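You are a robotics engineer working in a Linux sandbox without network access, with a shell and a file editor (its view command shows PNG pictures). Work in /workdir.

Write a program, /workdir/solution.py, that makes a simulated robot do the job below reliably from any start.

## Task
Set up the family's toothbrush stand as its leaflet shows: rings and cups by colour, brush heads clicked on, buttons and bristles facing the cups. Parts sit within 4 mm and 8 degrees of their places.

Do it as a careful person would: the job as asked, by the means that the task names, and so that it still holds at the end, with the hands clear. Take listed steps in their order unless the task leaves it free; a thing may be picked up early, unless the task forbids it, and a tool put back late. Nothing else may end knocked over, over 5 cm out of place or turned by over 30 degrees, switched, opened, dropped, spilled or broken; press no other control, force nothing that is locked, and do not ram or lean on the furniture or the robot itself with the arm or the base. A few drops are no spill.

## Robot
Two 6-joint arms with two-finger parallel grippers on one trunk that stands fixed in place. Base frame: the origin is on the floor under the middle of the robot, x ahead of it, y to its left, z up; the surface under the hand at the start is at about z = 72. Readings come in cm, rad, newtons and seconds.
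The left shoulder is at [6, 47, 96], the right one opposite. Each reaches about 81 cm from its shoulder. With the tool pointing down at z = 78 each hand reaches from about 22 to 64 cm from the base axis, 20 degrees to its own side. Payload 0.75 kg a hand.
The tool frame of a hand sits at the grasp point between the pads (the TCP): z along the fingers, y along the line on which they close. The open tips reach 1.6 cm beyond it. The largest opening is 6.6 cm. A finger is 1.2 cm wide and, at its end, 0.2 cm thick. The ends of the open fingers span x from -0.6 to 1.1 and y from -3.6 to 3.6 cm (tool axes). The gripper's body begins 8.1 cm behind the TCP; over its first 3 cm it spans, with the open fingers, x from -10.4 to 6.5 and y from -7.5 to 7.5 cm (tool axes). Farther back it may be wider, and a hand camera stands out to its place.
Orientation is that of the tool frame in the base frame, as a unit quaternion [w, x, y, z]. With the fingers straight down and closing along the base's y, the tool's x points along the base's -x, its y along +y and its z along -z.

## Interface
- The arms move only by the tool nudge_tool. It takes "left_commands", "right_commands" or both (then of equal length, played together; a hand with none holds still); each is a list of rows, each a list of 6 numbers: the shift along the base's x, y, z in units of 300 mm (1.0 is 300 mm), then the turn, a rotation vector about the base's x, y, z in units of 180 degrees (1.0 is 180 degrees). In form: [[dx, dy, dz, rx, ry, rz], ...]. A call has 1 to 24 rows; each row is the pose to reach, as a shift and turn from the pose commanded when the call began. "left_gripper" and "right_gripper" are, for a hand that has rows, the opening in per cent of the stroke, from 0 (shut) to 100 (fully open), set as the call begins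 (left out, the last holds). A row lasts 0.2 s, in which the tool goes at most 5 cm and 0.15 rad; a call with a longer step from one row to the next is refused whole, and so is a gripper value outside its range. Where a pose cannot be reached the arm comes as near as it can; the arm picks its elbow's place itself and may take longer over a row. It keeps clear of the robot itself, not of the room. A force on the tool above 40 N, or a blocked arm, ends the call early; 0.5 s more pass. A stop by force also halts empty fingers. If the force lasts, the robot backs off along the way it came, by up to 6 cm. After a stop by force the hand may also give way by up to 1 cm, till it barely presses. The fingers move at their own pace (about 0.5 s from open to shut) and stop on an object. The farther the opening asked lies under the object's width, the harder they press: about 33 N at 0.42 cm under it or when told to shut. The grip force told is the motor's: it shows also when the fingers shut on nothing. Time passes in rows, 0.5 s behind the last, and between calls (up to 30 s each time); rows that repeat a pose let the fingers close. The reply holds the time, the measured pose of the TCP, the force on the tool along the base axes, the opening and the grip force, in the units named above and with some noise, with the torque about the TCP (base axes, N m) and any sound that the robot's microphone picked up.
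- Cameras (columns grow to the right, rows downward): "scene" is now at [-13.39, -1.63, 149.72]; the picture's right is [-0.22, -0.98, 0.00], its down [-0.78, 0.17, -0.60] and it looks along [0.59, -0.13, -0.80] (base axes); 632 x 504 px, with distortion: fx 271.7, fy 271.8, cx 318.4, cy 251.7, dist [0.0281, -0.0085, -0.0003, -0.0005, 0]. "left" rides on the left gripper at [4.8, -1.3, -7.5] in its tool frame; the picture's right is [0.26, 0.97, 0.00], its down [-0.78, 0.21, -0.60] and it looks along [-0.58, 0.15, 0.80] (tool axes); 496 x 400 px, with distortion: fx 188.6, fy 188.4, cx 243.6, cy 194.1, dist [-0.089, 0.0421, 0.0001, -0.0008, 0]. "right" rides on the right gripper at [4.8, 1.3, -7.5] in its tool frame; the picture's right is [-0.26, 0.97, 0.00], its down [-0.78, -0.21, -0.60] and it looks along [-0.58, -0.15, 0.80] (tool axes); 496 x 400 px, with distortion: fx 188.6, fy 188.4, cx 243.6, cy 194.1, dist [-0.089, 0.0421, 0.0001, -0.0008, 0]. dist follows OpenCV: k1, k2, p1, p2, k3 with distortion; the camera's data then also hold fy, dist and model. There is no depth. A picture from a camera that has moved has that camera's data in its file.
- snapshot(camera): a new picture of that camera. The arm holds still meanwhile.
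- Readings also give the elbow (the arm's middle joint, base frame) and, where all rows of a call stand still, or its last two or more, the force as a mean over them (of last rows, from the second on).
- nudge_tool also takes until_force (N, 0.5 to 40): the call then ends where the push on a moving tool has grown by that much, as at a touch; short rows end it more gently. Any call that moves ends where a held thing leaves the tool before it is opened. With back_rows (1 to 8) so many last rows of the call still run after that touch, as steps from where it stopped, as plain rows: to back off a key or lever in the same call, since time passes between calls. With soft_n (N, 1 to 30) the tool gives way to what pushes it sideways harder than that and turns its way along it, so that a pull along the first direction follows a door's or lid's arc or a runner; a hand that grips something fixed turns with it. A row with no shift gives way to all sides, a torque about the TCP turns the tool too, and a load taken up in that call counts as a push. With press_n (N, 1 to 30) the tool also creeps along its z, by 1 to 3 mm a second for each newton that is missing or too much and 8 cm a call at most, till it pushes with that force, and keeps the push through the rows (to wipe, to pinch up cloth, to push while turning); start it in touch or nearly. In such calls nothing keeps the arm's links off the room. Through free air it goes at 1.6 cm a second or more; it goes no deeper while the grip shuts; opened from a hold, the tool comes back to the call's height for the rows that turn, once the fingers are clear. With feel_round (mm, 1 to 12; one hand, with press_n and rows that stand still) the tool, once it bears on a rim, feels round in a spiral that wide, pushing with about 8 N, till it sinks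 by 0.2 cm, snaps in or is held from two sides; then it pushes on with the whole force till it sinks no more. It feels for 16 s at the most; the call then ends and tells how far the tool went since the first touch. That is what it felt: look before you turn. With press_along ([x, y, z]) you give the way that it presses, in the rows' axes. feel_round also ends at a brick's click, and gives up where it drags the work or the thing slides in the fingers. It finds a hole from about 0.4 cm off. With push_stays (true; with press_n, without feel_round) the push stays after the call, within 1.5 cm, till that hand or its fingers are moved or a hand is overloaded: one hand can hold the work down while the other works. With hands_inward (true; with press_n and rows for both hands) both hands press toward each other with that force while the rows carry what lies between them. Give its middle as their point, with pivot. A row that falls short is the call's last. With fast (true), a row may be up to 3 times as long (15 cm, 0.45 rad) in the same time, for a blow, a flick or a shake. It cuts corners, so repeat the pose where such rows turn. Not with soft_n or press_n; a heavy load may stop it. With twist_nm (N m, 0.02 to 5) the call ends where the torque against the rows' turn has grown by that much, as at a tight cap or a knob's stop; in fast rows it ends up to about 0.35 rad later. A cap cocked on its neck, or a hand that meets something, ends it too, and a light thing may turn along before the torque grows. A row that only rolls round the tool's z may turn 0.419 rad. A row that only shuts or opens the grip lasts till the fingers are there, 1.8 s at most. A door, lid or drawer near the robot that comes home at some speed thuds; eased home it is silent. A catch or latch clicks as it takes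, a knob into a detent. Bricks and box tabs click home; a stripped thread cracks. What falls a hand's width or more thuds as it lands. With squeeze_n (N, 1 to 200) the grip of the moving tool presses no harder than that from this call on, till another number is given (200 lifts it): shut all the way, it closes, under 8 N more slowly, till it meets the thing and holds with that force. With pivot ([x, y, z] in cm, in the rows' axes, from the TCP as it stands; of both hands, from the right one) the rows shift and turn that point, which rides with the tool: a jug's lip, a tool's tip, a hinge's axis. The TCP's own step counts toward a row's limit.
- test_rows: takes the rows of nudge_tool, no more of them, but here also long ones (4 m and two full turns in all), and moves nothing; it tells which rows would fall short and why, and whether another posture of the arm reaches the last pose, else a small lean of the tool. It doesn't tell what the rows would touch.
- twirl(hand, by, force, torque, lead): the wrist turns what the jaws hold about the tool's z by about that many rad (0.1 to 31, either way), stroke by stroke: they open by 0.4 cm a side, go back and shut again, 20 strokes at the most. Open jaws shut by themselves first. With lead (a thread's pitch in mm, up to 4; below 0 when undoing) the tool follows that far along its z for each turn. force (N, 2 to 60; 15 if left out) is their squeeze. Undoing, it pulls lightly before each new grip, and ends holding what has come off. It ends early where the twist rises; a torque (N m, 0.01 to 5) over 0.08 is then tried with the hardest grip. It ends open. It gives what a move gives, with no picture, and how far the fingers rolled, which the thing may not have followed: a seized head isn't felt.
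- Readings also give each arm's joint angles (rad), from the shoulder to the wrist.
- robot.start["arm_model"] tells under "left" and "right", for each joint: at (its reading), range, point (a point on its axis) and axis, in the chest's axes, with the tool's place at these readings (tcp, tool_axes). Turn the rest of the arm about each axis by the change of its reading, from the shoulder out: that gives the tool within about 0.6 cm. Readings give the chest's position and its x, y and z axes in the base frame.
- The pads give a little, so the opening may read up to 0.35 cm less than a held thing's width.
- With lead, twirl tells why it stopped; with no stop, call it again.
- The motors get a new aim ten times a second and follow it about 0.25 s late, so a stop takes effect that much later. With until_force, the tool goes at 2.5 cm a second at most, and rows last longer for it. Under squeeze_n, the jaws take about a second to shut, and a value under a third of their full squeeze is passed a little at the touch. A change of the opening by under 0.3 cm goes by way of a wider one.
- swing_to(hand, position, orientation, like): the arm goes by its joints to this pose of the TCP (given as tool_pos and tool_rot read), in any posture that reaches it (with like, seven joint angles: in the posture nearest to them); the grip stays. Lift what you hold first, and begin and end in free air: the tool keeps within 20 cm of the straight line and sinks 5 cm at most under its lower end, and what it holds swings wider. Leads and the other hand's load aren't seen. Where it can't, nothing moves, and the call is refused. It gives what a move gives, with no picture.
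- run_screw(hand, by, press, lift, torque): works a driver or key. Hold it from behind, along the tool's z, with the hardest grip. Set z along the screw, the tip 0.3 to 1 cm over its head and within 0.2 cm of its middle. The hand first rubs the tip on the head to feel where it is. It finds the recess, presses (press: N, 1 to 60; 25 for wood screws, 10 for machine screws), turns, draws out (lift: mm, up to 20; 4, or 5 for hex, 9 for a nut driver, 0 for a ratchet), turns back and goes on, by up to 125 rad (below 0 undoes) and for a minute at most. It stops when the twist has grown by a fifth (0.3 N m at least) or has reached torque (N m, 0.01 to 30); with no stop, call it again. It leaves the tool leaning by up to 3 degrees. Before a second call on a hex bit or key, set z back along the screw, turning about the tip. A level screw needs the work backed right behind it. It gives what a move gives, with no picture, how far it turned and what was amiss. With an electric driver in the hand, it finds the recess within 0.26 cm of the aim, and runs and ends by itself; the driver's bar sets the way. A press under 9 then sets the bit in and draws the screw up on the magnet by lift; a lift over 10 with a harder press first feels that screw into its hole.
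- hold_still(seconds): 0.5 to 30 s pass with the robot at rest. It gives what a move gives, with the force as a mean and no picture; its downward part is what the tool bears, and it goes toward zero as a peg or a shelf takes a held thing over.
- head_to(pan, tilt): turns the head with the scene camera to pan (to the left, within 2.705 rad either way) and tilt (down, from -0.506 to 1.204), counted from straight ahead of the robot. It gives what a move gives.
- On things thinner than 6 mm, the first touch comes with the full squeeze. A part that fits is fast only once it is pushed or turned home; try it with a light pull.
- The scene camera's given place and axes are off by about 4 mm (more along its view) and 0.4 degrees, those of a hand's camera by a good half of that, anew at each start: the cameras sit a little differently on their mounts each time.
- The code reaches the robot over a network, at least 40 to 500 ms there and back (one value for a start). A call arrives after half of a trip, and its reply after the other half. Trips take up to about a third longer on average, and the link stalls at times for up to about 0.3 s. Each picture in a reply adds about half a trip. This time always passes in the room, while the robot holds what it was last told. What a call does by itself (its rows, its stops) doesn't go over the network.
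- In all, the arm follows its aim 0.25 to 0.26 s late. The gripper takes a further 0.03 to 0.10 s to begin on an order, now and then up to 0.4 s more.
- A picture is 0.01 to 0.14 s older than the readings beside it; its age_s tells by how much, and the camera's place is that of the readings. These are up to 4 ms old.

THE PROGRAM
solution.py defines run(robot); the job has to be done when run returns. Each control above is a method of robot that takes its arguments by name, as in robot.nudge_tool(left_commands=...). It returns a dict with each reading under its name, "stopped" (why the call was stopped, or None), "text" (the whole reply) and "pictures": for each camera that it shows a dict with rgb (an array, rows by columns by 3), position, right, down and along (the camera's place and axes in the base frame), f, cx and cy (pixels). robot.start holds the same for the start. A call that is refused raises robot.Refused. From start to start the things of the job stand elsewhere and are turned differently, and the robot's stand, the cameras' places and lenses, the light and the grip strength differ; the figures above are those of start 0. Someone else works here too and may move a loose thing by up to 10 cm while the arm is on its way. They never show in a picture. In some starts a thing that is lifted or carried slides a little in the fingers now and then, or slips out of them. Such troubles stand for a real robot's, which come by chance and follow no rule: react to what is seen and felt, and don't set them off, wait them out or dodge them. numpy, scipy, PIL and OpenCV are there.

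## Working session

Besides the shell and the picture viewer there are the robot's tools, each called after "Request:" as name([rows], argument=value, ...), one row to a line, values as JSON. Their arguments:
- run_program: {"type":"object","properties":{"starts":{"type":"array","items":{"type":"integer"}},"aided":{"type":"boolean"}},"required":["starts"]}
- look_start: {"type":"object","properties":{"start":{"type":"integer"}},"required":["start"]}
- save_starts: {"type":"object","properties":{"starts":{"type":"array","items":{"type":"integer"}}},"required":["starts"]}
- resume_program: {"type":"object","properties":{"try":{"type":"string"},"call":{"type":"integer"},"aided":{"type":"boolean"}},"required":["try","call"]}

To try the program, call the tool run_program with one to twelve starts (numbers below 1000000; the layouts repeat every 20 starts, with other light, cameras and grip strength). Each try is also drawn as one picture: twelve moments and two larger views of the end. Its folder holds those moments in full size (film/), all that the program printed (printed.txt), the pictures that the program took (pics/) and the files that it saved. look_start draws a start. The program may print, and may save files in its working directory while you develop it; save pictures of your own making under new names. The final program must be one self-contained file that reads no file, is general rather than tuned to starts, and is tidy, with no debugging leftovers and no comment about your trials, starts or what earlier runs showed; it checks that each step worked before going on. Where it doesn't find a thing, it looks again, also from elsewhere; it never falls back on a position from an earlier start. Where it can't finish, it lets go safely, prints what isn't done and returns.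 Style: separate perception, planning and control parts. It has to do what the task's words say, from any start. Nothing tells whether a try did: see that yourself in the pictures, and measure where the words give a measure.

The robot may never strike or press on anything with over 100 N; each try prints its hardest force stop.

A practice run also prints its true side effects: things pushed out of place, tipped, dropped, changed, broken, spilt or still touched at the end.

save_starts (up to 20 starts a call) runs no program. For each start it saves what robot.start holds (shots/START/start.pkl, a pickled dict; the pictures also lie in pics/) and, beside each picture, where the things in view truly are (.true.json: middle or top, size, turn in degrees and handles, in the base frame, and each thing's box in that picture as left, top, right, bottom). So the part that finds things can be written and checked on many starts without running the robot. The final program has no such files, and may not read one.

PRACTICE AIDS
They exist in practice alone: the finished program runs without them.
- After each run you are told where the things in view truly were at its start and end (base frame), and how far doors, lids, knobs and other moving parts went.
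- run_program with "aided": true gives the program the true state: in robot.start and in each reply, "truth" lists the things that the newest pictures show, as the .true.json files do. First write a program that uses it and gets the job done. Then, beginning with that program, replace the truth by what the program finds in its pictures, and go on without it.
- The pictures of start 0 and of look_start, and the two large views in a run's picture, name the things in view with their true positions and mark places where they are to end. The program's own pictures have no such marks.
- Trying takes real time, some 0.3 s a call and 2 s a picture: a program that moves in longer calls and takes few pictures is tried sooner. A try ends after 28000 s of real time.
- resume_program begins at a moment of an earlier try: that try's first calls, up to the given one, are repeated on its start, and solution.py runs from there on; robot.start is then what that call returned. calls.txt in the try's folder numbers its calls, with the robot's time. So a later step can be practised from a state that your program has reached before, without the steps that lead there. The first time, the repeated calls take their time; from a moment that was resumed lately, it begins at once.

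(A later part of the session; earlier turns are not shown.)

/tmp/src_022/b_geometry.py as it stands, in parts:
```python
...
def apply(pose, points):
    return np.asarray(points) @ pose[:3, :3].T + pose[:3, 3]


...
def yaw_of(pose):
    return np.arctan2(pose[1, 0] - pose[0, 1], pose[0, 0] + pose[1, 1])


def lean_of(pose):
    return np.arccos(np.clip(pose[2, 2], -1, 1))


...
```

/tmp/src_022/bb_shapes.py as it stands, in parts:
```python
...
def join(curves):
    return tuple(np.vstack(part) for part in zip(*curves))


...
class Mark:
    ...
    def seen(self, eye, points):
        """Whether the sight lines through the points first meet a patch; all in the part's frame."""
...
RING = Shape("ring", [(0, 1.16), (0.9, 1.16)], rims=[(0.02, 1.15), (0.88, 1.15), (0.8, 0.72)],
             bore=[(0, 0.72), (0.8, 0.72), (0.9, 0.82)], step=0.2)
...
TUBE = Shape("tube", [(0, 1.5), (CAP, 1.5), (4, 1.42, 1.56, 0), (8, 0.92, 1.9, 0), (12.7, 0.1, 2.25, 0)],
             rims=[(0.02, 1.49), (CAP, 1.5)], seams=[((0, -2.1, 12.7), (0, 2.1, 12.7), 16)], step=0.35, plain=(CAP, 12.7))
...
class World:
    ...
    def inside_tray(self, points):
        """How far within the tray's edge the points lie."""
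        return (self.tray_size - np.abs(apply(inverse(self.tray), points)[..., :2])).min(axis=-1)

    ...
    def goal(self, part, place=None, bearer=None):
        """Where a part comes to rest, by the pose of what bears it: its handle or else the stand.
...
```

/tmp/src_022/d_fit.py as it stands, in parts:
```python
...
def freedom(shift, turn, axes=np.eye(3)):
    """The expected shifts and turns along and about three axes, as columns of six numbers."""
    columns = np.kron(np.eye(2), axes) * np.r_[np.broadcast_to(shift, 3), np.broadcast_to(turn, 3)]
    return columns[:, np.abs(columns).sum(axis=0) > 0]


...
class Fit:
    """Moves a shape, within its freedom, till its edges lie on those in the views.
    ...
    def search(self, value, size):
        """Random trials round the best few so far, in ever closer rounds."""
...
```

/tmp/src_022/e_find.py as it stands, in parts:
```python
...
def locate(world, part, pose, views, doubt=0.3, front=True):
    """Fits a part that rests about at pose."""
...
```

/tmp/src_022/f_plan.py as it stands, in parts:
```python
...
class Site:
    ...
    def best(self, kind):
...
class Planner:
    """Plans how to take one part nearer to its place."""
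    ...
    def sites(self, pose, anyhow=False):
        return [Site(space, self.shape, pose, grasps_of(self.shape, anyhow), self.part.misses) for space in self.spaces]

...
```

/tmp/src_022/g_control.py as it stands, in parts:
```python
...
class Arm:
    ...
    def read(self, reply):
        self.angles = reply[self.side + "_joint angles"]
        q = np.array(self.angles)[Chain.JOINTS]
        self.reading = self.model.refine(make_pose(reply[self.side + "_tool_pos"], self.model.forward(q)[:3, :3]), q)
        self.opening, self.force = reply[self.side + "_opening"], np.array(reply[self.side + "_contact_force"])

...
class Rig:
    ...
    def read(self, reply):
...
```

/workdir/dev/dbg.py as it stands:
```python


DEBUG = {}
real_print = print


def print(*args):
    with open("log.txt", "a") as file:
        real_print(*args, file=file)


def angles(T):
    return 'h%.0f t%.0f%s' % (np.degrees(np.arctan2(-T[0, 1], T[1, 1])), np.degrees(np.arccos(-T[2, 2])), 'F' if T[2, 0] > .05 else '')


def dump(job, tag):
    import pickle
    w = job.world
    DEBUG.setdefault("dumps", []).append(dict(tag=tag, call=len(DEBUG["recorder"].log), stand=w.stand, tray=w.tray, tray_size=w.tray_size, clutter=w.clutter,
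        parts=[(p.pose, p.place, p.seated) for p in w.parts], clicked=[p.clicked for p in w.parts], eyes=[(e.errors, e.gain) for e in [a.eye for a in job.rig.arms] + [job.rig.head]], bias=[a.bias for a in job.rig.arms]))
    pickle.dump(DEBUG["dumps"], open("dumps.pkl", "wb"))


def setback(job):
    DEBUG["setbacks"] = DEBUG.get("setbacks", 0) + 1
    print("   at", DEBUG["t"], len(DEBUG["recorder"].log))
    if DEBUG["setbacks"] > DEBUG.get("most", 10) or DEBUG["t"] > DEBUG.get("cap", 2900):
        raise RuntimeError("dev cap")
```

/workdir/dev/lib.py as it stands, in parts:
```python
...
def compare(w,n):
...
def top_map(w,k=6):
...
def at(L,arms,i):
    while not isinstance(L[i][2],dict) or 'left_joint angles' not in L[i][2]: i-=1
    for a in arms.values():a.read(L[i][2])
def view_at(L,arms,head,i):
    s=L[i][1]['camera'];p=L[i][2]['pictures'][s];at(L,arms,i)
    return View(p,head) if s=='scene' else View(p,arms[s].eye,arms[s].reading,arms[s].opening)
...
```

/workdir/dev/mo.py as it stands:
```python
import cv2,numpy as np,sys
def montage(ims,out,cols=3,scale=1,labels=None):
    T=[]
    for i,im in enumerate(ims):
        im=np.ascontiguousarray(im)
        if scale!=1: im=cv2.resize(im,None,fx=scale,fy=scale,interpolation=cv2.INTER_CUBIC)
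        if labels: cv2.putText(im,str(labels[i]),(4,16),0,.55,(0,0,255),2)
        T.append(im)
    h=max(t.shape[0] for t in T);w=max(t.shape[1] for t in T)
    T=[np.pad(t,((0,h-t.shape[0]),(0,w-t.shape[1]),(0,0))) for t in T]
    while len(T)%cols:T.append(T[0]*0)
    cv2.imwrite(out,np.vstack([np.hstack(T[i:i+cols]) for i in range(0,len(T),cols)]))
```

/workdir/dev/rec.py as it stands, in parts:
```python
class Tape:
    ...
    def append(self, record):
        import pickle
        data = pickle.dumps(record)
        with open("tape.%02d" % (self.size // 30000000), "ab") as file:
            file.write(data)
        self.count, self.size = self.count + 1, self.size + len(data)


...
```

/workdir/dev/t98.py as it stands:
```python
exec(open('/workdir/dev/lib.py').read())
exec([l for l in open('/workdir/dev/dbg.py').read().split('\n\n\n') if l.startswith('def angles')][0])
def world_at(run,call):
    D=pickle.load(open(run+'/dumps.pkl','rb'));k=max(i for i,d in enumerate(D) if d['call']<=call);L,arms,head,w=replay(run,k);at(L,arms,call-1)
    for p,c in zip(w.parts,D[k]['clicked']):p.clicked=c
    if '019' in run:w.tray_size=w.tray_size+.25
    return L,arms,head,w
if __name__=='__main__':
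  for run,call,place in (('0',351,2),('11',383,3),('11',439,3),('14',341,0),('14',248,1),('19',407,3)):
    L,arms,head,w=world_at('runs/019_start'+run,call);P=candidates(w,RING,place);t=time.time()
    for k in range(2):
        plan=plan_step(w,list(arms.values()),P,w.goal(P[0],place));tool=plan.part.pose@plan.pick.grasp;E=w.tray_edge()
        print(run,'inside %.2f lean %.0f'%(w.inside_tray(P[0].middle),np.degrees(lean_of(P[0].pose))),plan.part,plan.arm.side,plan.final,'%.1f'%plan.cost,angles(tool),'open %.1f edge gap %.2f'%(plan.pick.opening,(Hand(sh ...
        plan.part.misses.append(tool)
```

```bash
cd /workdir; cat src/g_control.py; sed -n 60,140p dev/lib.py
```

```text
# ======================================================================================
# Control
# ======================================================================================

class Arm:
    """One arm's state, and the aims that make up for its sag and for the play of its sticking joints."""

    PLAY = np.array([4.3, 11.5, 8.3, 2.3, 1.9, 3.7]) / 1000
    SAG = np.array([0, 0.17, 0.17, 0.8, 0.43, 0.8]) / 1000
    STIFFNESS = np.array([100, 260, 235, 50, 100, 50]) * 100

    def __init__(self, side, start):
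        self.side, self.hand = side, 1 if side == "left" else -1
        self.model = Chain(start["arm_model"][side], make_pose(start["chest position"], np.transpose(start["chest axes"])))
        self.read(start)
        self.eye = Eye(start["pictures"][side], self.model, self.model.forward(self.reading))
        self.aim, self.bias = self.reading.copy(), np.zeros(6)
        self.part = self.in_hand = self.gripped = None

    def read(self, reply):
        self.angles = reply[self.side + "_joint angles"]
        q = np.array(self.angles)[Chain.JOINTS]
        self.reading = self.model.refine(make_pose(reply[self.side + "_tool_pos"], self.model.forward(q)[:3, :3]), q)
        self.opening, self.force = reply[self.side + "_opening"], np.array(reply[self.side + "_contact_force"])

    @property
    def chain(self):
        return self.eye.chain

    @property
    def joints(self):
        return self.reading + self.eye.zeros

    @property
    def tool(self):
        return self.chain.forward(self.joints)

    def screens(self, near):
        """What of this arm hides things from a camera; from afar its rough bulk will do."""
        hand = Hand(self.tool, self.opening)
        return [Balls(arm_balls(self.chain, self.joints)), hand if near else Balls(hand.balls())]

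    def stance(self, x, y, z, heading, tilt, roll):
        """The joint angles for a pose that is given for the left arm, in degrees, and mirrored for the right one."""
        return self.chain.solve(make_pose((x, y * self.hand, z), hand_turn(*rad([heading * self.hand, tilt, roll * self.hand]))))

    def outward(self, point):
        return unit((point - self.chain.shoulder) * LEVEL)

    def slant(self, point):
        """A way down to a point on which each of the three big joints keeps turning."""
        return 0.4 * self.outward(point) + 0.3 * self.hand * np.cross(self.outward(point), UP) - UP

    def rest_aim(self, q):
        """The aim under which the joints rest at q, in the middle of their play."""
        tool, points, axes = self.chain.frames(q)
        weights = ((points[2], 2), (points[4], 4), (apply(tool, (-2, 0, -11)), 6))
        moment = sum(np.cross(axes, place - points)[:, 2] * (np.arange(6) < joints) for place, joints in weights)
        return q - self.eye.zeros + self.SAG * moment + self.bias

    def aims(self, path):
        """The aims that lead along a path of joint angles, and the way that each joint last turns."""
        way, aims, reached = np.zeros(6), [], self.joints
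        for q in path:
            moving = np.abs(q - reached) > 3e-4
            way, reached = np.where(moving, np.sign(q - reached), way), np.where(moving, q, reached)
            aims.append(np.clip(self.rest_aim(q) + way * self.PLAY, *(self.model.limits + [0.003, -0.003]).T))
        return aims, way


class Rig:
    """The robot's controls: joint paths, the grippers and the cameras."""

    def __init__(self, robot):
        self.robot, self.thud = robot, False
        self.arms = [Arm(side, robot.start) for side in SIDES]
        self.head = Eye(robot.start["pictures"]["scene"])
        for arm in self.arms:
            self.anchor(arm)

    def other(self, arm):
        return self.arms[arm is self.arms[0]]

    def read(self, reply):
        self.thud |= "thud" in str(reply.get("heard"))
        for arm in self.arms:
            arm.read(reply)
            if arm.part:
                arm.part.pose = arm.tool @ arm.in_hand
                arm.part.clicked |= arm.part.shape is HEAD and "snap" in str(reply.get("heard"))
        DEBUG["t"] = reply["t"]  #DBG
        return reply

    def anchor(self, arm):
        """Gives the arm a known aim where it stands; rows count from the last aim."""
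        arm.aim = arm.rest_aim(arm.joints)
        pose = arm.model.forward(arm.aim)
        quaternion = np.roll(Rotation.from_matrix(pose[:3, :3]).as_quat(), 1)
        try:
            self.read(self.robot.swing_to(hand=arm.side, position=pose[:3, 3].tolist(),
                                          orientation=quaternion.tolist(), like=list(arm.angles)))
        except self.robot.Refused:
            arm.aim = arm.rest_aim(arm.joints)

    def send(self, aims, **options):
        """Plays lists of aims, one for each arm named; returns the last reply."""
        for arm, todo in aims.items():
            aims[arm] = []
            for a, b in zip([arm.aim] + todo, todo):
                step = difference(arm.model.forward(b), arm.model.forward(a))
                count = int(max(np.linalg.norm(step[:3]) / 4.6, np.linalg.norm(step[3:]) / 0.14)) + 1
                aims[arm] += list(np.linspace(a, b, count + 1)[1:])
        length = max(map(len, aims.values()))
        for chunk in np.array_split(np.arange(length), -(-length // 24)):
            for arm, todo in aims.items():
                begin, rows = arm.model.forward(arm.aim), [todo[min(i, len(todo) - 1)] for i in chunk]
                options[arm.side + "_commands"] = [
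                    (difference(arm.model.forward(q), begin) / np.repeat([30, np.pi], 3)).tolist() for q in rows]
                arm.aim = rows[-1]
            reply = self.read(self.robot.nudge_tool(**options))
            if reply.get("heard"): print("   SOUND", reply["heard"])  #DBG
            if reply["stopped"] or "out of reach" in reply["text"]:
                print("STOP", reply["stopped"], [l for l in reply["text"].split("\n") if "reach" in l])  #DBG
                for arm in aims:
                    self.anchor(arm)
                raise Doubt(f"the arm was stopped: {reply['stopped'] or 'out of reach'}")
        return reply

    def travel(self, routes, pace=2.4, free=True):
        """Moves arms through their joint waypoints, easing in and out, at about pace cm a row."""
        paths, lengths = {}, {}
        for arm, route in routes.items():
            corners = [arm.joints] + list(route)
            paths[arm] = np.vstack([corners[:1]] + [np.linspace(a, b, 5)[1:] for a, b in zip(corners, corners[1:])])
            tools = [arm.chain.forward(q) for q in paths[arm]]
            steps = np.array([difference(b, a) for a, b in zip(tools, tools[1:])])
            costs = np.c_[np.linalg.norm(steps[:, :3], axis=1), 28 * np.linalg.norm(steps[:, 3:], axis=1),
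                          20 * np.abs(np.diff(paths[arm], axis=0))].max(axis=1)
            lengths[arm] = np.r_[0, np.cumsum(costs + 1e-9)]
        rows = max(length[-1] for length in lengths.values()) / pace + 2
        legs = int(rows / 19) + 1
        ease = (1 - np.cos(np.linspace(0, np.pi, int(rows / legs) + 1)[1:])) / 2
        for leg in range(legs):
            aims, ways = {}, {}
            for arm, length in lengths.items():
                marks = (leg + ease) / legs * length[-1]
                aims[arm], ways[arm] = arm.aims(np.array([np.interp(marks, length, q) for q in paths[arm].T]).T)
                if leg == legs - 1:
                    aims[arm] += [aims[arm][-1]] * 2 + [arm.rest_aim(paths[arm][-1])]
            self.send(aims)
        for arm, path in paths.items():
            if free:
                arm.bias = np.clip(arm.bias + 0.5 * (path[-1] - arm.joints) * np.abs(ways[arm]), -0.03, 0.03)

    def straight(self, arm, goal, pace=1.0, free=True):
        """Moves the tool along a straight line to a pose."""
        start = arm.tool
        count = int(np.linalg.norm(difference(goal, start)[:3]) / 2) + 1
        route = arm.chain.solve(np.array([between(start, goal, (i + 1) / count) for i in range(count)]))
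        if not np.isfinite(route).all() or np.abs(route[-1] - arm.joints).max() > 1.2:
            raise Trouble("a straight move is out of reach")
        self.travel({arm: route}, pace, free)

    def turn(self, arm, point, angle):
        """Turns the tool about the vertical through a point."""
        turns = [upright(point, share * angle) @ make_pose(-point) for share in np.linspace(0, 1, int(abs(angle) / 0.05) + 2)[1:]]
        route = arm.chain.solve(np.array(turns) @ arm.tool)
        if not np.isfinite(route).all():
            raise Trouble("a turn is out of reach")
        self.travel({arm: route}, 0.6, free=False)

    def shift(self, arm, shifts):
        """Shifts the aim without turning it, which the arm follows more finely than a turn."""
        start = arm.model.forward(arm.aim)
        self.send({arm: [arm.model.refine(shifted(start, shift), arm.aim) for shift in shifts]})

    def glide(self, arm, point, target):
        """Brings a point that rides with the tool down to a target, unless something holds it back.

        It comes in on a slant, on which no joint has to turn back.
        """
        way, target = arm.slant(target), target - 0.1 * arm.outward(target)
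        for left in (0.75, 0.5, 0.25, 0):
            miss = target - way * left - apply(arm.tool, point)
            self.shift(arm, [miss / 2, miss] + [miss + way * 0.1, miss + way * 0.1 - UP * 0.6] * (left == 0))
            print("   glide", left, ((apply(arm.tool, point) - target + way * left) * 10).round(1), arm.force)  #DBG
            if np.linalg.norm(target - way * left - apply(arm.tool, point)) > 1.25:
                break

    def presses(self, arm, point, forces):
        """Pushes straight down at a point that rides with the tool, and yields each of the forces once it is reached."""
        give = -arm.chain.jacobian(arm.joints, apply(arm.tool, point))[2] / arm.STIFFNESS
        rest = arm.rest_aim(arm.joints) + np.sign(give) * arm.PLAY
        before, start = apply(arm.tool, point), arm.joints  #DBG
        for force in forces:
            self.send({arm: list(np.linspace(arm.aim, rest + give * force, 4)[1:])})
            print("   press", force, ((apply(arm.tool, point) - before) * 10).round(1), arm.force, ((arm.joints - start) * 1000).round(0), arm.part.clicked)  #DBG
            yield force

    def ease_off(self, arm):
        self.send({arm: list(np.linspace(arm.aim, arm.rest_aim(arm.joints), 6)[1:])})

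    def grip(self, arm, opening, squeeze=200):
        share = float(np.clip(100 * opening / STROKE, 0, 100))
        self.send({arm: [arm.aim] * (7 if opening == 0 else 3)}, squeeze_n=squeeze, **{arm.side + "_gripper": share})

    def look(self, arm=None):
        """A picture from an arm's camera, or else from the head's."""
        side = arm.side if arm else "scene"
        picture = self.robot.snapshot(camera=side)["pictures"][side]
        if not arm:
            return View(picture, self.head)
        view = View(picture, arm.eye, arm.reading, arm.opening)
        arm.reading = view.joints
        if arm.part:
            arm.part.pose = arm.tool @ arm.in_hand
        return view
    for s,p in items:
        P,_=s.edges(apply(inverse(p),v.position));pts.append(v.project(apply(p,P)))
    if centre is None:
        q=np.clip(pts[0],0,[v.rgb.shape[1],v.rgb.shape[0]]);centre=(q.min(0)+q.max(0))/2;half=max(10,(q.max(0)-q.min(0)).max()/2*margin)
    k=size/2/half
    M=np.array([[k,0,size/2-k*centre[0]],[0,k,size/2-k*centre[1]]])
    im=cv2.warpAffine(v.rgb[...,::-1].copy(),M,(size,size),flags=cv2.INTER_CUBIC)
    for j,P in enumerate(pts):
        for u in P@M[:,:2].T+M[:,2]:
            if np.abs(u).max()<5000: cv2.circle(im,tuple(np.rint(u*16).astype(int)),12,[(0,0,255),(0,255,0),(255,0,255)][j%3],-1,cv2.LINE_AA,4)
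    return im
def plot(series,out,W=1500,H=170):
    ims=[]
    for name,ys in series:
        im=np.full((H,W,3),255,np.uint8);lo=min(y.min() for y in ys);hi=max(y.max() for y in ys)
        for y,c in zip(ys,[(0,0,255),(255,0,0),(0,160,0),(0,0,0)]):
            P=np.c_[np.linspace(5,W-5,len(y)),H-5-(y-lo)/(hi-lo)*(H-10)].astype(np.int32);cv2.polylines(im,[P],False,c,1,cv2.LINE_AA)
            for p in P:cv2.circle(im,tuple(p),2,c,-1)
        cv2.putText(im,'%s %.1f..%.1f'%(name,lo,hi),(5,15),0,.5,(0,0,0));im[-1]=0;ims.append(im)
    cv2.imwrite(out,np.vstack(ims))
def load(path):
    if glob.glob(path+'/tape.*'):
        L=[]
        for f in sorted(glob.glob(path+'/tape.*')):
            f=open(f,'rb')
            while f.peek(1):L.append(pickle.load(f))
    else:L=pickle.loads(b''.join(open(f,'rb').read() for f in sorted(glob.glob(path+'/log.pkl*'))))
    for name,args,r in L:
        if isinstance(r,dict) and 'pictures' in r:
            r['pictures']={k:Lazy(p) for k,p in r['pictures'].items()}
    return L
class Lazy(dict):
    def __getitem__(s,k):
        v=dict.__getitem__(s,k);return cv2.imdecode(v,1) if k=='rgb' else v
def new_views(path,upto=None):
    L=load(path);st=L[0][2];chains,eyes=setup(st);V=[];last=st
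    for name,args,r in L[1:upto]:
        if not isinstance(r,dict):continue
        if name=='snapshot':
            s=args['camera']
            v=View(r['pictures'][s],eyes[s],None if s=='scene' else np.array(last[s+'_joint angles'])[Chain.JOINTS],last.get(s+'_opening'));v.side=s;V.append(v)
        else:last=r
    return st,eyes,V
def calibrated(path,upto=None):
    L=load(path);st=L[0][2];arms={s:Arm(s,st) for s in SIDES};head=Eye(st['pictures']['scene']);V=[]
    for name,args,r in L[1:upto]:
        if not isinstance(r,dict):continue
        if name=='snapshot':
            s=args['camera'];p=r['pictures'][s]
            v=View(p,head) if s=='scene' else View(p,arms[s].eye,arms[s].reading,arms[s].opening);v.side=s;V.append(v)
        else:
            for a in arms.values():a.read(r)
    import os
    eyes=[arms['left'].eye,arms['right'].eye,head]
    if os.path.exists(path+'/cal.npy'):
        e=np.load(path+'/cal.npy')
        for eye,x in zip(eyes,np.split(e,[15,30])):eye.correct(x)
        for v in V:v.update()
    else:
        c=Calibration(eyes)
        for v in V[:19]:c.add(v)
        c.solve();np.save(path+'/cal.npy',np.concatenate([e.errors for e in eyes]))
        for v in V:v.update()
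    return st,arms,V
def compare(w,n):
    out=[]
    for t in truth(n):
        c=np.array(t['centre']);sh=shape_of(t['name'])
        P=[p for p in w.known() if p.shape is sh and (p.colour=='pale' or p.colour in t['name'])]
        if not P:out.append('%s MISSING'%t['name']);continue
        def mid(p):
            q=p.cloud;return (q.min(0)+q.max(0))/2 if sh is HEAD else p.middle
        p=min(P,key=lambda p:np.linalg.norm(mid(p)-c));e=(mid(p)-c)*10
        yaw=np.degrees(wrap(yaw_of(p.pose)-rad(t['yaw']-90)))
        if sh is TUBE:yaw=(yaw+90)%180-90
        out.append('%s%s(%.0f %.0f %.0f%s%s)'%(sh.kind[:2],p.colour[0].upper() if p.colour!='pale' else '',*e,' y%.0f'%yaw if sh in(HANDLE,HEAD,TUBE) else '',' L%.0f'%np.degrees(lean_of(p.pose)) if lean_of(p.pose)>.05 else ''))
    return ' '.join(out)
def top_map(w,k=6):
    im=np.full((70*k,115*k,3),255,np.uint8);f=lambda P:np.c_[(56-P[:,1])*k,(85-P[:,0])*k].astype(int)
    cv2.polylines(im,[f(apply(w.tray,np.array([[1,1,0],[1,-1,0],[-1,-1,0],[-1,1,0]])*np.r_[w.tray_size,0]))],True,(0,0,0))
    C=w.clutter[np.argsort(w.clutter[:,2])]
```

```bash
cd /workdir; export OMP_NUM_THREADS=1 OPENBLAS_NUM_THREADS=1; sed -n 140,200p dev/lib.py; cat > dev/t114.py <<'E'
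exec(open('/workdir/dev/t98.py').read().split("if __name__")[0])
rows=[]
for s,call,col in ((105,340,'pink'),(109,280,'green'),(100,387,'green'),(111,397,'yellow')):
    L,arms,head,w=world_at('runs/022_start%d'%s,call)
    ims=[]
    for i in range(call-8,call+3):
        n,a,r=L[i]
        if not isinstance(r,dict):continue
        t=[t for t in r.get('truth',[]) if col+' name' in t['name']]
        side='left' if s==111 else 'right'
        at(L,arms,i);T=arms[side].tool
        print(s,i,n,a.get('camera',''),list(r.get('pictures',{})),T[:3,3],angles(T),arms[side].opening,arms[side].force,t and (t[0]['centre'],t[0].get('tilt')),r.get('heard'))
    p=next(p for p in w.parts if p.shape is RING and p.colour==col);print('  believed',p.middle,'stand',w.stand[:3,3],np.degrees(yaw_of(w.stand)))
E
python3 dev/t114.py
```

```text
    C=w.clutter[np.argsort(w.clutter[:,2])]
    for u,z in zip(f(C),C[:,2]):cv2.circle(im,tuple(u),2,tuple(map(int,cv2.applyColorMap(np.uint8([[np.clip((z-72)*11,0,255)]]),cv2.COLORMAP_JET)[0,0])),-1)
    for u in f(apply(w.stand,STAND.creases[0])):im[u[1],u[0]]=0
    for p in w.known():
        for u in f(p.cloud):cv2.circle(im,tuple(u),1,dict(blue=(255,0,0),pink=(200,100,255),green=(0,170,0),yellow=(0,200,220),orange=(0,120,255),pale=(120,120,120))[p.colour],-1)
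    return im
def replay(path,k=0):
    """log, arms with the calibration of dump k, world of dump k"""
    L=load(path);st=L[0][2];arms={s:Arm(s,st) for s in SIDES};head=Eye(st['pictures']['scene'])
    D=pickle.load(open(path+'/dumps.pkl','rb'));d=D[k]
    for eye,(e,g) in zip([arms['left'].eye,arms['right'].eye,head],d['eyes']):eye.correct(e);eye.gain=g
    w=World();w.stand,w.tray,w.tray_size,w.clutter=d['stand'],d['tray'],d['tray_size'],d['clutter']
    for p,(pose,place,seated) in zip(w.parts,d['parts']):p.pose,p.place,p.seated=pose,place,seated
    for a,b in zip(arms.values(),d['bias']):a.bias=b
    return L,arms,head,w
def at(L,arms,i):
    while not isinstance(L[i][2],dict) or 'left_joint angles' not in L[i][2]: i-=1
    for a in arms.values():a.read(L[i][2])
def view_at(L,arms,head,i):
    s=L[i][1]['camera'];p=L[i][2]['pictures'][s];at(L,arms,i)
    return View(p,head) if s=='scene' else View(p,arms[s].eye,arms[s].reading,arms[s].opening)
SHAPES=dict(handle=HANDLE,ring=RING,head=HEAD,tube=TUBE,cup=CUP)
def _shape(k):return SHAPES[k]
Shape.__reduce__=lambda s:(_shape,(s.kind,))
105 332 snapshot scene ['scene'] [34.955 -0.497 90.54 ] h110 t42 4.09 [ 1.6  1.2 -0.2] ([33.6, 2.9, 73.3], 0) None
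105 333 nudge_tool  [] [34.632 -0.064 79.041] h110 t42 4.09 [-0.3 -1.9 -0.2] ([33.6, 2.9, 73.3], 0) None
105 334 nudge_tool  [] [34.691 -0.52  78.567] h110 t42 4.09 [-0.9 -1.2  0.2] ([33.6, 2.9, 73.3], 0) None
105 335 snapshot right ['right'] [34.691 -0.52  78.567] h110 t42 4.09 [-0.9 -1.2  0.2] ([33.6, 2.9, 73.3], 0) None
105 336 snapshot scene ['scene'] [34.691 -0.52  78.567] h110 t42 4.09 [-0.9 -1.2  0.2] ([33.6, 2.9, 73.3], 0) None
105 337 nudge_tool  [] [34.08   1.593 75.631] h110 t43 4.09 [-1.1 -1.5  1.1] ([33.6, 2.9, 73.3], 0) None
105 338 nudge_tool  [] [33.969  2.156 74.727] h110 t43 4.09 [-0.6 -1.   0. ] ([33.6, 2.9, 73.3], 0) None
105 339 nudge_tool  [] [33.952  2.177 74.751] h110 t43 0.01 [-1.  -0.2 -0.3] ([9.9, 39.3, 0.4], 180) thud
105 340 nudge_tool  [] [33.942  2.178 74.761] h110 t43 4.09 [ 0.6  0.9 -0.4] ([9.9, 39.3, 0.4], 180) None
105 341 nudge_tool  [] [35.084 -0.958 78.047] h110 t43 4.09 [ 1.4  1.2 -2.7] ([9.9, 39.3, 0.4], 180) None
105 342 nudge_tool  [] [34.805  0.26  79.218] h110 t44 4.09 [ 2.3  2.9 -0.8] ([9.9, 39.3, 0.4], 180) None
  believed [33.562  2.849 73.487] stand [62.259 -9.018 75.38 ] -0.005934790945480018
109 272 snapshot scene ['scene'] [ 33.451 -10.973  90.048] h-30 t42 3.31 [ 1.2  4.9 -0.9] ([36.5, -13.0, 73.3], 0) None
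109 273 nudge_tool  [] [ 33.788 -10.939  78.924] h-30 t42 3.31 [-2.  -3.9  0.4] ([36.5, -13.0, 73.3], 0) None
109 274 nudge_tool  [] [ 33.446 -11.063  78.432] h-30 t42 3.31 [ 0.2  0.2 -0.4] ([36.5, -13.0, 73.3], 0) None
109 275 snapshot right ['right'] [ 33.446 -11.063  78.432] h-30 t42 3.31 [ 0.2  0.2 -0.4] ([36.5, -13.0, 73.3], 0) None
109 276 snapshot scene ['scene'] [ 33.446 -11.063  78.432] h-30 t42 3.31 [ 0.2  0.2 -0.4] ([36.5, -13.0, 73.3], 0) None
109 277 nudge_tool  [] [ 35.181 -11.897  75.752] h-30 t42 3.31 [-1.  -1.2  0. ] ([36.5, -13.0, 73.3], 0) None
109 278 nudge_tool  [] [ 35.819 -12.34   74.813] h-30 t42 3.31 [-1.5 -2.5  0.3] ([36.5, -13.0, 73.3], 0) None
109 279 nudge_tool  [] [ 35.888 -12.259  74.833] h-30 t42 0.0 [-0.9 -1.4 -0.2] ([55.5, -24.1, 73.3], 0) None
109 280 nudge_tool  [] [ 35.897 -12.249  74.834] h-30 t42 3.29 [-2.  -2.2  0.4] ([55.5, -24.1, 73.3], 0) None
109 281 nudge_tool  [] [ 33.252 -10.632  78.101] h-30 t42 3.29 [ 0.8  4.6 -1. ] ([55.5, -24.1, 73.3], 0) None
109 282 nudge_tool  [] [ 33.651 -10.968  78.448] h-30 t42 3.29 [ 0.9  1.4 -1.2] ([55.5, -24.1, 73.3], 0) None
  believed [ 36.594 -12.766  73.49 ] stand [62.211 -3.544 75.176] 0.7185077890067294
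100 379 snapshot scene ['scene'] [27.883 -5.705 89.855] h-150 t15 3.29 [-1.4 -0.4 -1.3] ([26.7, -6.8, 72.4], 0) None
100 380 nudge_tool  [] [27.849 -5.565 78.903] h-150 t15 3.29 [-0.8 -1.2  0.3] ([26.7, -6.8, 72.4], 0) None
100 381 snapshot right ['right'] [27.849 -5.565 78.903] h-150 t15 3.29 [-0.8 -1.2  0.3] ([26.7, -6.8, 72.4], 0) None
100 382 snapshot scene ['scene'] [27.849 -5.565 78.903] h-150 t15 3.29 [-0.8 -1.2  0.3] ([26.7, -6.8, 72.4], 0) None
100 383 nudge_tool  [] [27.004 -6.346 75.076] h-150 t15 3.29 [-1.  -0.7 -0.1] ([26.7, -6.8, 72.4], 0) None
100 384 nudge_tool  [] [26.977 -6.289 74.788] h-150 t15 3.31 [-3.8 -6.8  9.3] ([26.7, -6.8, 72.4], 0) None
100 385 nudge_tool  [] [26.978 -6.27  74.789] h-150 t15 3.32 [-1.7 -3.3 12.7] ([26.7, -6.8, 72.4], 0) None
100 386 nudge_tool  [] [26.977 -6.269 74.788] h-150 t15 3.32 [-2.5 -5.6 11.4] ([26.7, -6.8, 72.4], 0) None
100 387 nudge_tool  [] [26.977 -6.269 74.788] h-150 t15 3.32 [-2.9 -5.5 11.5] ([26.7, -6.8, 72.4], 0) None
100 388 nudge_tool  [] [28.129 -5.638 79.279] h-150 t15 3.29 [ 2.3  2.9 -1.6] ([26.7, -6.8, 72.4], 0) None
100 389 nudge_tool  [] [28.157 -5.759 82.117] h-150 t15 3.29 [ 1.   3.6 -0.8] ([26.7, -6.8, 72.4], 0) None
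  believed [26.839 -6.337 72.395] stand [57.507  1.584 75.078] 0.26207123330150334
111 389 snapshot scene ['scene'] [28.372  9.597 90.213] h-170 t19 4.07 [ 1.5 -1.2 -1. ] ([26.8, 9.0, 72.4], 0) None
111 390 nudge_tool  [] [28.257  9.703 78.609] h-170 t19 4.07 [-2.2  3.1  0.7] ([26.8, 9.0, 72.4], 0) None
111 391 snapshot left ['left'] [28.257  9.703 78.609] h-170 t19 4.07 [-2.2  3.1  0.7] ([26.8, 9.0, 72.4], 0) None
111 392 snapshot scene ['scene'] [28.257  9.703 78.609] h-170 t19 4.07 [-2.2  3.1  0.7] ([26.8, 9.0, 72.4], 0) None
111 393 nudge_tool  [] [27.235  9.305 75.   ] h-170 t15 4.07 [-0.8 -0.3 -0.2] ([26.8, 9.0, 72.4], 0) None
111 394 nudge_tool  [] [27.145  9.24  74.491] h-170 t15 3.95 [-2.   5.7  9.3] ([26.8, 9.0, 72.4], 0) None
111 395 nudge_tool  [] [27.136  9.237 74.478] h-170 t15 3.92 [-1.2  4.2 10.4] ([26.8, 9.0, 72.4], 0) None
111 396 nudge_tool  [] [27.139  9.237 74.478] h-170 t15 3.97 [-1.5  5.   8.5] ([26.8, 9.0, 72.4], 0) None
111 397 nudge_tool  [] [27.139  9.247 74.478] h-170 t15 3.97 [-0.9  3.8  8.7] ([26.8, 9.0, 72.4], 0) None
111 398 nudge_tool  [] [28.566  9.524 78.963] h-170 t15 4.07 [ 2.8 -3.8 -0.9] ([26.8, 9.0, 72.4], 0) None
111 399 nudge_tool  [] [35.187 26.326 93.328] h-103 t10 4.07 [ 4.3 -2.8 -0.1] ([26.8, 9.0, 72.4], 0) None
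  believed [26.755  9.218 72.387] stand [57.267 11.386 75.238] 0.40411220599140435
```

```bash
cd /workdir; export OMP_NUM_THREADS=1 OPENBLAS_NUM_THREADS=1; cat > dev/t115.py <<'E'
exec(open('/workdir/dev/t98.py').read().split("if __name__")[0])
ims=[]
for s,call in ((105,45),(105,633),(109,745),(109,799)):
    L,arms,head,w=world_at('runs/022_start%d'%s,call);A=list(arms.values())
    print(s,'stand',w.stand[:3,3],'tray',w.tray[:3,3],w.tray_size)
    if call<100:print(compare(w,s))
    ims.append(top_map(w))
    p=next(p for p in w.parts if (p.shape is RING and p.colour=='blue' if s==105 else p.shape is TUBE));print(p.middle,w.inside_tray(p.middle),np.degrees([lean_of(p.pose),yaw_of(p.pose)]))
    pl=Planner(w,A,p)
    for name,S in (('here',pl.here),('goal',pl.sites(w.goal(p)) if s==109 else [])):
      for x in S:
        k=np.where(np.isfinite(x.bounds))[0]
        ok=[(x.best(i)) for i in k];ok=[a for a in ok if a];print(name,x.space.arm.side,len(k),len(ok),' | '.join('%.1f %s z%.1f'%(a.cost,angles(x.pose@a.grasp),apply(a.grasp,(.3,0,.3))[2]) for a in sorted(ok,key=lambda a:a.cost)[:12]))
cv2.imwrite('/tmp/a.png',np.vstack([np.hstack(ims[:2]),np.hstack(ims[2:])]))
E
python3 dev/t115.py; sed -n 1,110p src/c_camera.py
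```

```text
105 stand [62.259 -9.018 75.38 ] tray [49.501 -8.95  73.08 ] [16.451 28.6  ]
ha(-0 -0 1 y-1) riB(-0 0 1) cuB(-0 -0 2) ha(-1 0 1 y-1) riP(-0 -1 2) cuP(0 -1 2) ha(-1 0 2 y-1) riG(-0 1 -0) cuG(-1 -0 1) ha(-1 1 1 y1) riY(-0 -1 2) cuY(0 2 -0) tuO(-1 1 3 y-1) he(-1 1 1 y4) he(-1 2 1 y-9) he(-1 2 1 y-9)
[ 31.59  -12.652  72.509] -1.4599286794481046 [0.168 0.   ]
here left 20 0 
here right 36 4 0.9 h0 t15 z1.7 | 1.5 h0 t0 z1.7 | 1.6 h0 t25 z1.6 | 2.5 h0 t0 z1.7
105 stand [62.259 -9.018 75.38 ] tray [49.501 -8.95  73.08 ] [16.451 28.6  ]
[ 31.645 -12.585  72.201] -1.404358653257983 [8.516 0.065]
here left 23 0 
here right 40 0 
109 stand [62.211 -3.544 75.176] tray [49.605 -3.636 72.876] [16.486 28.664]
[ 34.714 -30.782  79.438] 1.2559201354680987 [ 0.473 73.375]
here left 0 0 
here right 1139 469 0.1 h133 t35 z4.5 | 0.1 h123 t35 z4.5 | 0.1 h113 t35 z4.5 | 0.1 h123 t42 z4.5 | 0.1 h103 t35 z4.5 | 0.1 h143 t35 z4.5 | 0.1 h113 t42 z4.5 | 0.2 h133 t42 z4.5 | 0.2 h103 t42 z4.5 | 0.2 h93 t35 z4.5 | 0.2 h-27 t35 z4.5 | 0.3 h93 t42 z4.5
goal left 0 0 
goal right 33 0 
109 stand [62.211 -3.544 75.176] tray [49.605 -3.636 72.876] [16.486 28.664]
[ 47.465 -19.317  79.224] 13.010908530866539 [  0.573 160.719]
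here left 0 0 
here right 1006 238 0.5 h-49 t25 z4.5 | 0.5 h-39 t35 z4.5 | 0.5 h-49 t35 z4.5 | 0.5 h-39 t25 z4.5 | 0.6 h-19 t15 z4.5 | 0.6 h-9 t15 z4.5 | 0.6 h-29 t15 z4.5 | 0.7 h-59 t25 z4.5 | 0.8 h-59 t35 z4.5 | 0.8 h-29 t25 z4.5 | 1.0 h91 t24 z5.0 | 1.0 h-19 t25 z5.0
goal left 0 0 
goal right 33 0 


# ======================================================================================
# Perception: cameras and their calibration
# ======================================================================================

TINTS = ("unseen",) + COLOURS + ("orange", "wood", "pale", "mat", "other")


def sample(image, pixels, method=cv2.INTER_LINEAR):
    grid = np.asarray(pixels, np.float32)
    flat = grid.reshape(-1, 2)
    padded = np.zeros((len(flat) // 512 + 1, 512, 2), np.float32)
    padded.reshape(-1, 2)[:len(flat)] = flat
    values = cv2.remap(image, padded, None, method, borderMode=cv2.BORDER_REPLICATE)
    return values.reshape(padded.size // 2, -1)[:len(flat)].reshape(grid.shape[:-1] + image.shape[2:])


def given_pose(picture):
    axes = np.array([picture["right"], picture["down"], picture["along"]], float).T
    return make_pose(picture["position"], Rotation.from_matrix(axes).as_matrix())


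class Eye:
    """A camera and the errors of its given pose: its seat and, on an arm, the joints' zeros and the base's place."""

    def __init__(self, picture, model=None, tool=None):
        self.model, self.gain = model, np.ones(3)
        self.mount = inverse(tool) @ given_pose(picture) if model else None
        self.spread = np.repeat([0.15, 0.004, 0.04, 0.04, 0.4] if model else [0.4, 0.007], 3)
        self.correct(np.zeros(len(self.spread)))

    def correct(self, errors):
        self.errors, self.zeros = errors, errors[6:12]
        self.chain = self.model.moved(errors[12:]) if self.model else None
        self.seat = self.mount @ twist(errors[:6]) if self.model else None


class View:
    """One picture, with its lens model and its corrected pose."""

    def __init__(self, picture, eye, joints=None, opening=None):
        self.rgb = np.ascontiguousarray(picture["rgb"], np.uint8)
        self.eye, self.opening, self.given = eye, opening, given_pose(picture)
        self.focal = picture["f"]
        self.matrix = np.array([[picture["f"], 0, picture["cx"]],
                                [0, picture.get("fy", picture["f"]), picture["cy"]], [0, 0, 1.0]])
        self.distortion = np.array(picture.get("dist", np.zeros(5)), float)
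        self.joints = eye.model.refine(self.given @ inverse(eye.mount), joints) if eye.model else None
        self.features, self.screens = None, []
        self.doubt = 0.03 if eye.chain else 0.15
        self.update()

    def update(self):
        eye = self.eye
        if eye.chain:
            self.tool = eye.chain.forward(self.joints + eye.zeros)
            self.pose = self.tool @ eye.seat
        else:
            self.pose = self.given @ twist(eye.errors)
        self.position = self.pose[:3, 3]

    def moved(self, shift, doubt):
        view = copy.copy(self)
        view.pose, view.position, view.doubt = shifted(self.pose, shift), self.position + shift, doubt
        return view

    def sensitivity(self):
        """How the camera shifts and turns with each of its eye's errors."""
        seat = np.kron(np.eye(2), self.pose[:3, :3])
        if not self.eye.chain:
            return seat
        return np.hstack([seat, self.eye.chain.jacobian(self.joints + self.eye.zeros, self.position), np.eye(6, 3)])

    def project(self, points):
        """Pixels of points; those behind or far beside the camera land outside the picture."""
        local = (np.asarray(points) - self.position) @ self.pose[:3, :3]
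        depth = np.maximum(local[..., 2], 1e-3)
        x, y = np.clip(local[..., 0] / depth, -3, 3), np.clip(local[..., 1] / depth, -3, 3)
        k1, k2, p1, p2, k3 = self.distortion
        r2 = x * x + y * y
        near = np.minimum(r2, 3.5)
        gain = 1 + near * (k1 + near * (k2 + near * k3))
        u = x * gain + 2 * p1 * x * y + p2 * (r2 + 2 * x * x)
        v = y * gain + p1 * (r2 + 2 * y * y) + 2 * p2 * x * y
        return np.stack([self.matrix[0, 0] * u + self.matrix[0, 2], self.matrix[1, 1] * v + self.matrix[1, 2]], -1)

    def local_rays(self, pixels):
        pixels = np.asarray(pixels, float).reshape(-1, 1, 2)
        flat = cv2.undistortPointsIter(pixels, self.matrix, self.distortion, None, None, (3, 25, 1e-8))
        return unit(np.c_[flat.reshape(-1, 2), np.ones(len(pixels))])

    def rays(self, pixels):
        return self.local_rays(pixels) @ self.pose[:3, :3].T

    def on_level(self, pixels, z):
        rays = self.rays(pixels)
        return self.position + rays * ((z - self.position[2]) / np.minimum(rays[:, 2:], -1e-3))

    def shows(self, pixels):
        """Which pixels lie in the picture and clear of the camera's own fingers."""
        height, width = self.rgb.shape[:2]
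        u, v = np.rint(pixels[..., 0]).astype(int), np.rint(pixels[..., 1]).astype(int)
        inside = (u >= 2) & (v >= 2) & (u < width - 2) & (v < height - 2)
        return inside & ~self.blocked[np.clip(v, 0, height - 1), np.clip(u, 0, width - 1)]

    def sees(self, points, screens=()):
        seen = self.shows(self.project(points))
        for screen in self.screens + list(screens):
            if seen.any():
```

View /tmp/a.png

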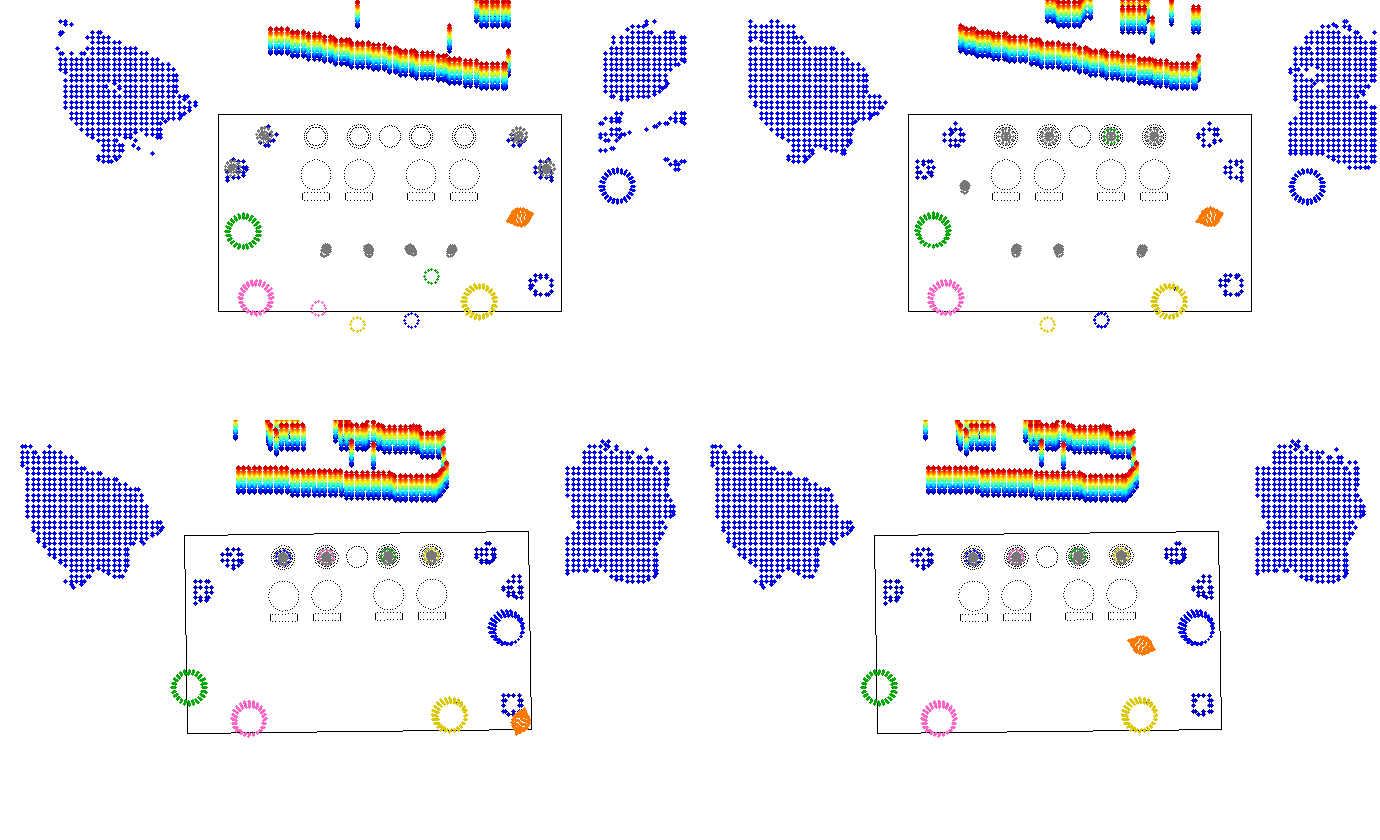

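```bash
cd /workdir; export OMP_NUM_THREADS=1 OPENBLAS_NUM_THREADS=1; cat > dev/t116.py <<'E'
exec(open('/workdir/dev/t98.py').read().split("if __name__")[0])
import re
vec=lambda s:np.array(s.split(),float)
for run in sorted(glob.glob('runs/022_start*')):
    T=open(run+'/log.txt').read()
    L=None
    for m in re.finditer(r'^(\w+) ring \d (\w+) (\w+) \S+ (h\S+ t\S+) .*\n((?:   .*\n|STOP.*\n)*)',T,re.M):
        body=m[5];seen=re.search(r'seen (\S+) n \d+ \[(.*?)\] lean (\S+) \S+ (\d+)',body);g=re.search(r'gripped (\S+) \S+ \[(.*?)\]',body)
        if not g:continue
        call=int(seen[4]);side=m[2]
        L,arms,head,w=world_at(run,call);p=next(p for p in w.parts if p.shape is RING and p.colour==m[1])
        if lean_of(p.pose)>.2:continue
        idx=[i for i in range(call-9,call) if L[i][0]=='snapshot' and L[i][1]['camera']==side][-2:]
        V=[view_at(L,arms,head,i) for i in idx]
        f0=locate(w,p,p.pose,V[1:],.25,front=False)
        f1=Fit(RING,f0.pose,V[1:],freedom(.5,(.005,.005,0)));f1=Fit(RING,f1.pose,V[1:],freedom(.5,(.005,.005,0)))
        f2=Fit(RING,f0.pose,V,freedom(.5,(.005,.005,0)))
        tool=V[1].tool[:3,:3]
        H=re.findall(r'held (\S+) n \d+ spread \S+ \[(.*?)\]',body.split('glide')[0].split('down')[0])
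        n=[i for i,l in enumerate(re.findall(r'held|hover',body)) if l=='hover']
        tot=sum(vec(h[1]) for h in H[:n[0]]) if n else None
        print(run[-3:],m[1][0],side[0],m[4],'seen',seen[2],'| size',((f1.pose-f0.pose)[:3,3]@tool)[[0,2]].round(2),'| two',((f2.pose-f0.pose)[:3,3]@tool)[[0,2]].round(2),'%.2f'%f2.support,'| grip',g[1],g[2],'| hand',tot if tot is None else tot[[0,2]].round(2),flush=True)
E
python3 dev/t116.py
```

```text
100 p l h170 t25 seen  0.25 -0.17  0.   | size [ 0.02 -0.08] | two [-0.05  0.08] 0.75 | grip 2.24  0.9 -1.1 -1.  | hand [0.   0.18]
100 g r h-150 t15 seen -0.01 -0.04  0.04 | size [ 0.1  -0.36] | two [ 0.09 -0.33] 0.68 | grip 3.32 -1.4 -1.  -9.2 | hand None
100 g r h-0 t0 seen -0.   -0.07  0.07 | size [ 0.09 -0.25] | two [-0.23  0.48] 0.73 | grip 2.3 -0.4 -2.9 -1.1 | hand None
100 g r h120 t35 seen  0.02 -0.11  0.04 | size [ 0.05 -0.21] | two [-0.01 -0.05] 0.81 | grip 2.22 -1.3  1.   0.  | hand [ 0.03 -0.21]
100 y r h10 t35 seen -0.14  0.01  0.05 | size [ 0.07 -0.28] | two [-0.02 -0.07] 0.81 | grip 2.33 -0.2  0.9 -0.6 | hand [0.01 0.21]
103 p l h180 t15 seen  0.04 -0.12 -0.08 | size [-0.03  0.14] | two [-0.05  0.17] 0.73 | grip 2.25  0.1  0.7 -1.1 | hand [0.12 0.06]
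103 b l h-120 t34 seen 0.   0.06 0.03 | size [ 0.02 -0.05] | two [-0.03  0.08] 0.75 | grip 2.19 -0.7  0.8 -0.  | hand [0.15 0.06]
103 y r h80 t24 seen -0.03 -0.05  0.19 | size [ 0.09 -0.27] | two [ 0.   -0.09] 0.76 | grip 2.2  0.7 -0.4 -0.9 | hand [ 0.08 -0.09]
104 b l h-110 t31 seen -0.08 -0.04  0.12 | size [ 0.04 -0.14] | two [-0.04  0.04] 0.74 | grip 2.21 -0.7  1.  -0.5 | hand [-0.1  -0.26]
104 y r h-0 t19 seen  0.15  0.24 -0.04 | size [-0.02  0.07] | two [-0.04  0.1 ] 0.75 | grip 2.28 -0.3 -1.2  0.1 | hand [-0.09  0.35]
105 p r h110 t42 seen  0.11 -0.15 -0.17 | size [-0.02  0.12] | two [-0.12  0.4 ] 0.72 | grip 0.01 -1.1  0.1 -1.2 | hand None
105 g r h110 t2 seen -0.01 -0.01  0.02 | size [ 0.04 -0.14] | two [-0.   -0.04] 0.79 | grip 2.21 -0.   0.1 -1.  | hand None
105 g r h-20 t35 seen -0.02 -0.08 -0.03 | size [-0.05  0.18] | two [-0.14  0.4 ] 0.79 | grip 2.16  0.6 -0.7 -1.1 | hand [-0.17  0.49]
108 g r h10 t50 seen -0.16 -0.05  0.08 | size [-0.01 -0.19] | two [-0.01 -0.18] 0.65 | grip 2.23 -0.2  0.7 -0.7 | hand [-0.05  0.21]
108 y r h30 t42 seen -0.08 -0.07  0.01 | size [ 0.02 -0.08] | two [ 0.02 -0.11] 0.70 | grip 2.21 -1.3  0.  -0.7 | hand [-0.03  0.01]
109 g r h-30 t42 seen -0.21  0.1  -0.04 | size [-0.02  0.09] | two [-0.06  0.19] 0.70 | grip 0.0  0.4 -1.5 -0.6 | hand None
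109 g r h-50 t35 seen -0.06  0.02  0.03 | size [ 0.05 -0.19] | two [-0.05  0.05] 0.70 | grip 2.21 -0.4 -0.7 -0.2 | hand [-0.13 -0.28]
109 b l h-30 t35 seen -0.02 -0.02  0.04 | size [ 0.07 -0.22] | two [-0.   -0.06] 0.78 | grip 2.28  0.7  1.  -0.1 | hand [ 0.03 -0.13]
111 p l h0 t11 seen -0.01  0.11  0.06 | size [ 0.03 -0.11] | two [-0.01 -0.02] 0.77 | grip 2.32  0.1  0.8 -0.2 | hand [-0.07 -0.05]
111 g l h-10 t35 seen -0.14  0.1   0.02 | size [ 0.04 -0.16] | two [-0.06  0.1 ] 0.81 | grip 2.23 -0.5  1.5 -0.2 | hand [-0.08 -0.05]
111 b l h-0 t25 seen -0.08  0.1   0.01 | size [ 0.02 -0.07] | two [-0.03  0.06] 0.76 | grip 2.27 -1.7  1.5 -0.3 | hand [-0.04 -0.02]
111 y l h-170 t19 seen  0.15 -0.01  0.07 | size [ 0.05 -0.2 ] | two [-0.03  0.04] 0.73 | grip 3.97 -2.8 -0.4 -5.8 | hand None
111 y l h0 t1 seen -0.01  0.07  0.02 | size [ 0.02 -0.06] | two [-0.05  0.07] 0.80 | grip 2.31 -0.2 -0.1  1.4 | hand None
111 y r h101 t35 seen  0.02 -0.15  0.01 | size [ 0.05 -0.14] | two [-0.02 -0.  ] 0.80 | grip 2.18  0.3 -1.1 -1.3 | hand [-0.05  0.16]
114 p l h0 t0 seen -0.    0.    0.03 | size [-0.07  0.22] | two [-0.06  0.19] 0.81 | grip 2.18 1.3 0.  0.5 | hand None
114 p l h-120 t25 seen 0.03 0.14 0.02 | size [ 0.05 -0.2 ] | two [-0.04 -0.  ] 0.77 | grip 2.19  0.  -1.7  1.4 | hand [-0.31  0.15]
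114 g l h-20 t42 seen -0.13  0.07  0.05 | size [-0.   -0.16] | two [-0.   -0.15] 0.69 | grip 2.28  0.1  0.1 -0.2 | hand [-0.02 -0.12]
114 b l h-150 t25 seen 0.13 0.08 0.01 | size [ 0.04 -0.14] | two [-0.03  0.03] 0.73 | grip 2.27 -1.3  0.7  0.  | hand [-0.21 -0.03]
114 y r h40 t35 seen -0.   -0.08  0.05 | size [ 0.08 -0.28] | two [-0.01 -0.05] 0.79 | grip 2.18 -0.3  0.4 -0.5 | hand [-0.05 -0.12]
115 p l h0 t25 seen 0.01 0.14 0.03 | size [ 0.05 -0.19] | two [-0.   -0.07] 0.73 | grip 2.26  0.1 -0.3 -0.6 | hand [ 0.02 -0.06]
115 g l h-20 t42 seen -0.03  0.07  0.02 | size [ 0.02 -0.09] | two [-0.01 -0.03] 0.77 | grip 2.23  0.9  0.3 -0.6 | hand [ 0.05 -0.25]
115 b l h-110 t33 seen -0.01 -0.03  0.07 | size [ 0.03 -0.09] | two [-0.04  0.06] 0.75 | grip 2.22 -1.8 -0.4 -0.6 | hand [-0.22 -0.35]
119 p l h40 t25 seen 0.07 0.11 0.06 | size [ 0.12 -0.39] | two [ 0.02 -0.15] 0.75 | grip 2.26  1.3  1.6 -0.5 | hand [ 0.04 -0.15]
119 g l h-30 t35 seen 0.12 0.01 0.05 | size [ 0.06 -0.24] | two [ 0.01 -0.13] 0.76 | grip 2.28 -0.   1.7 -1.6 | hand [ 0.02 -0.15]
119 b l h-40 t25 seen 0.11 0.06 0.04 | size [ 0.07 -0.27] | two [-0.02 -0.05] 0.77 | grip 2.26 -0.4  0.9 -1.4 | hand [ 0.07 -0.1 ]
```

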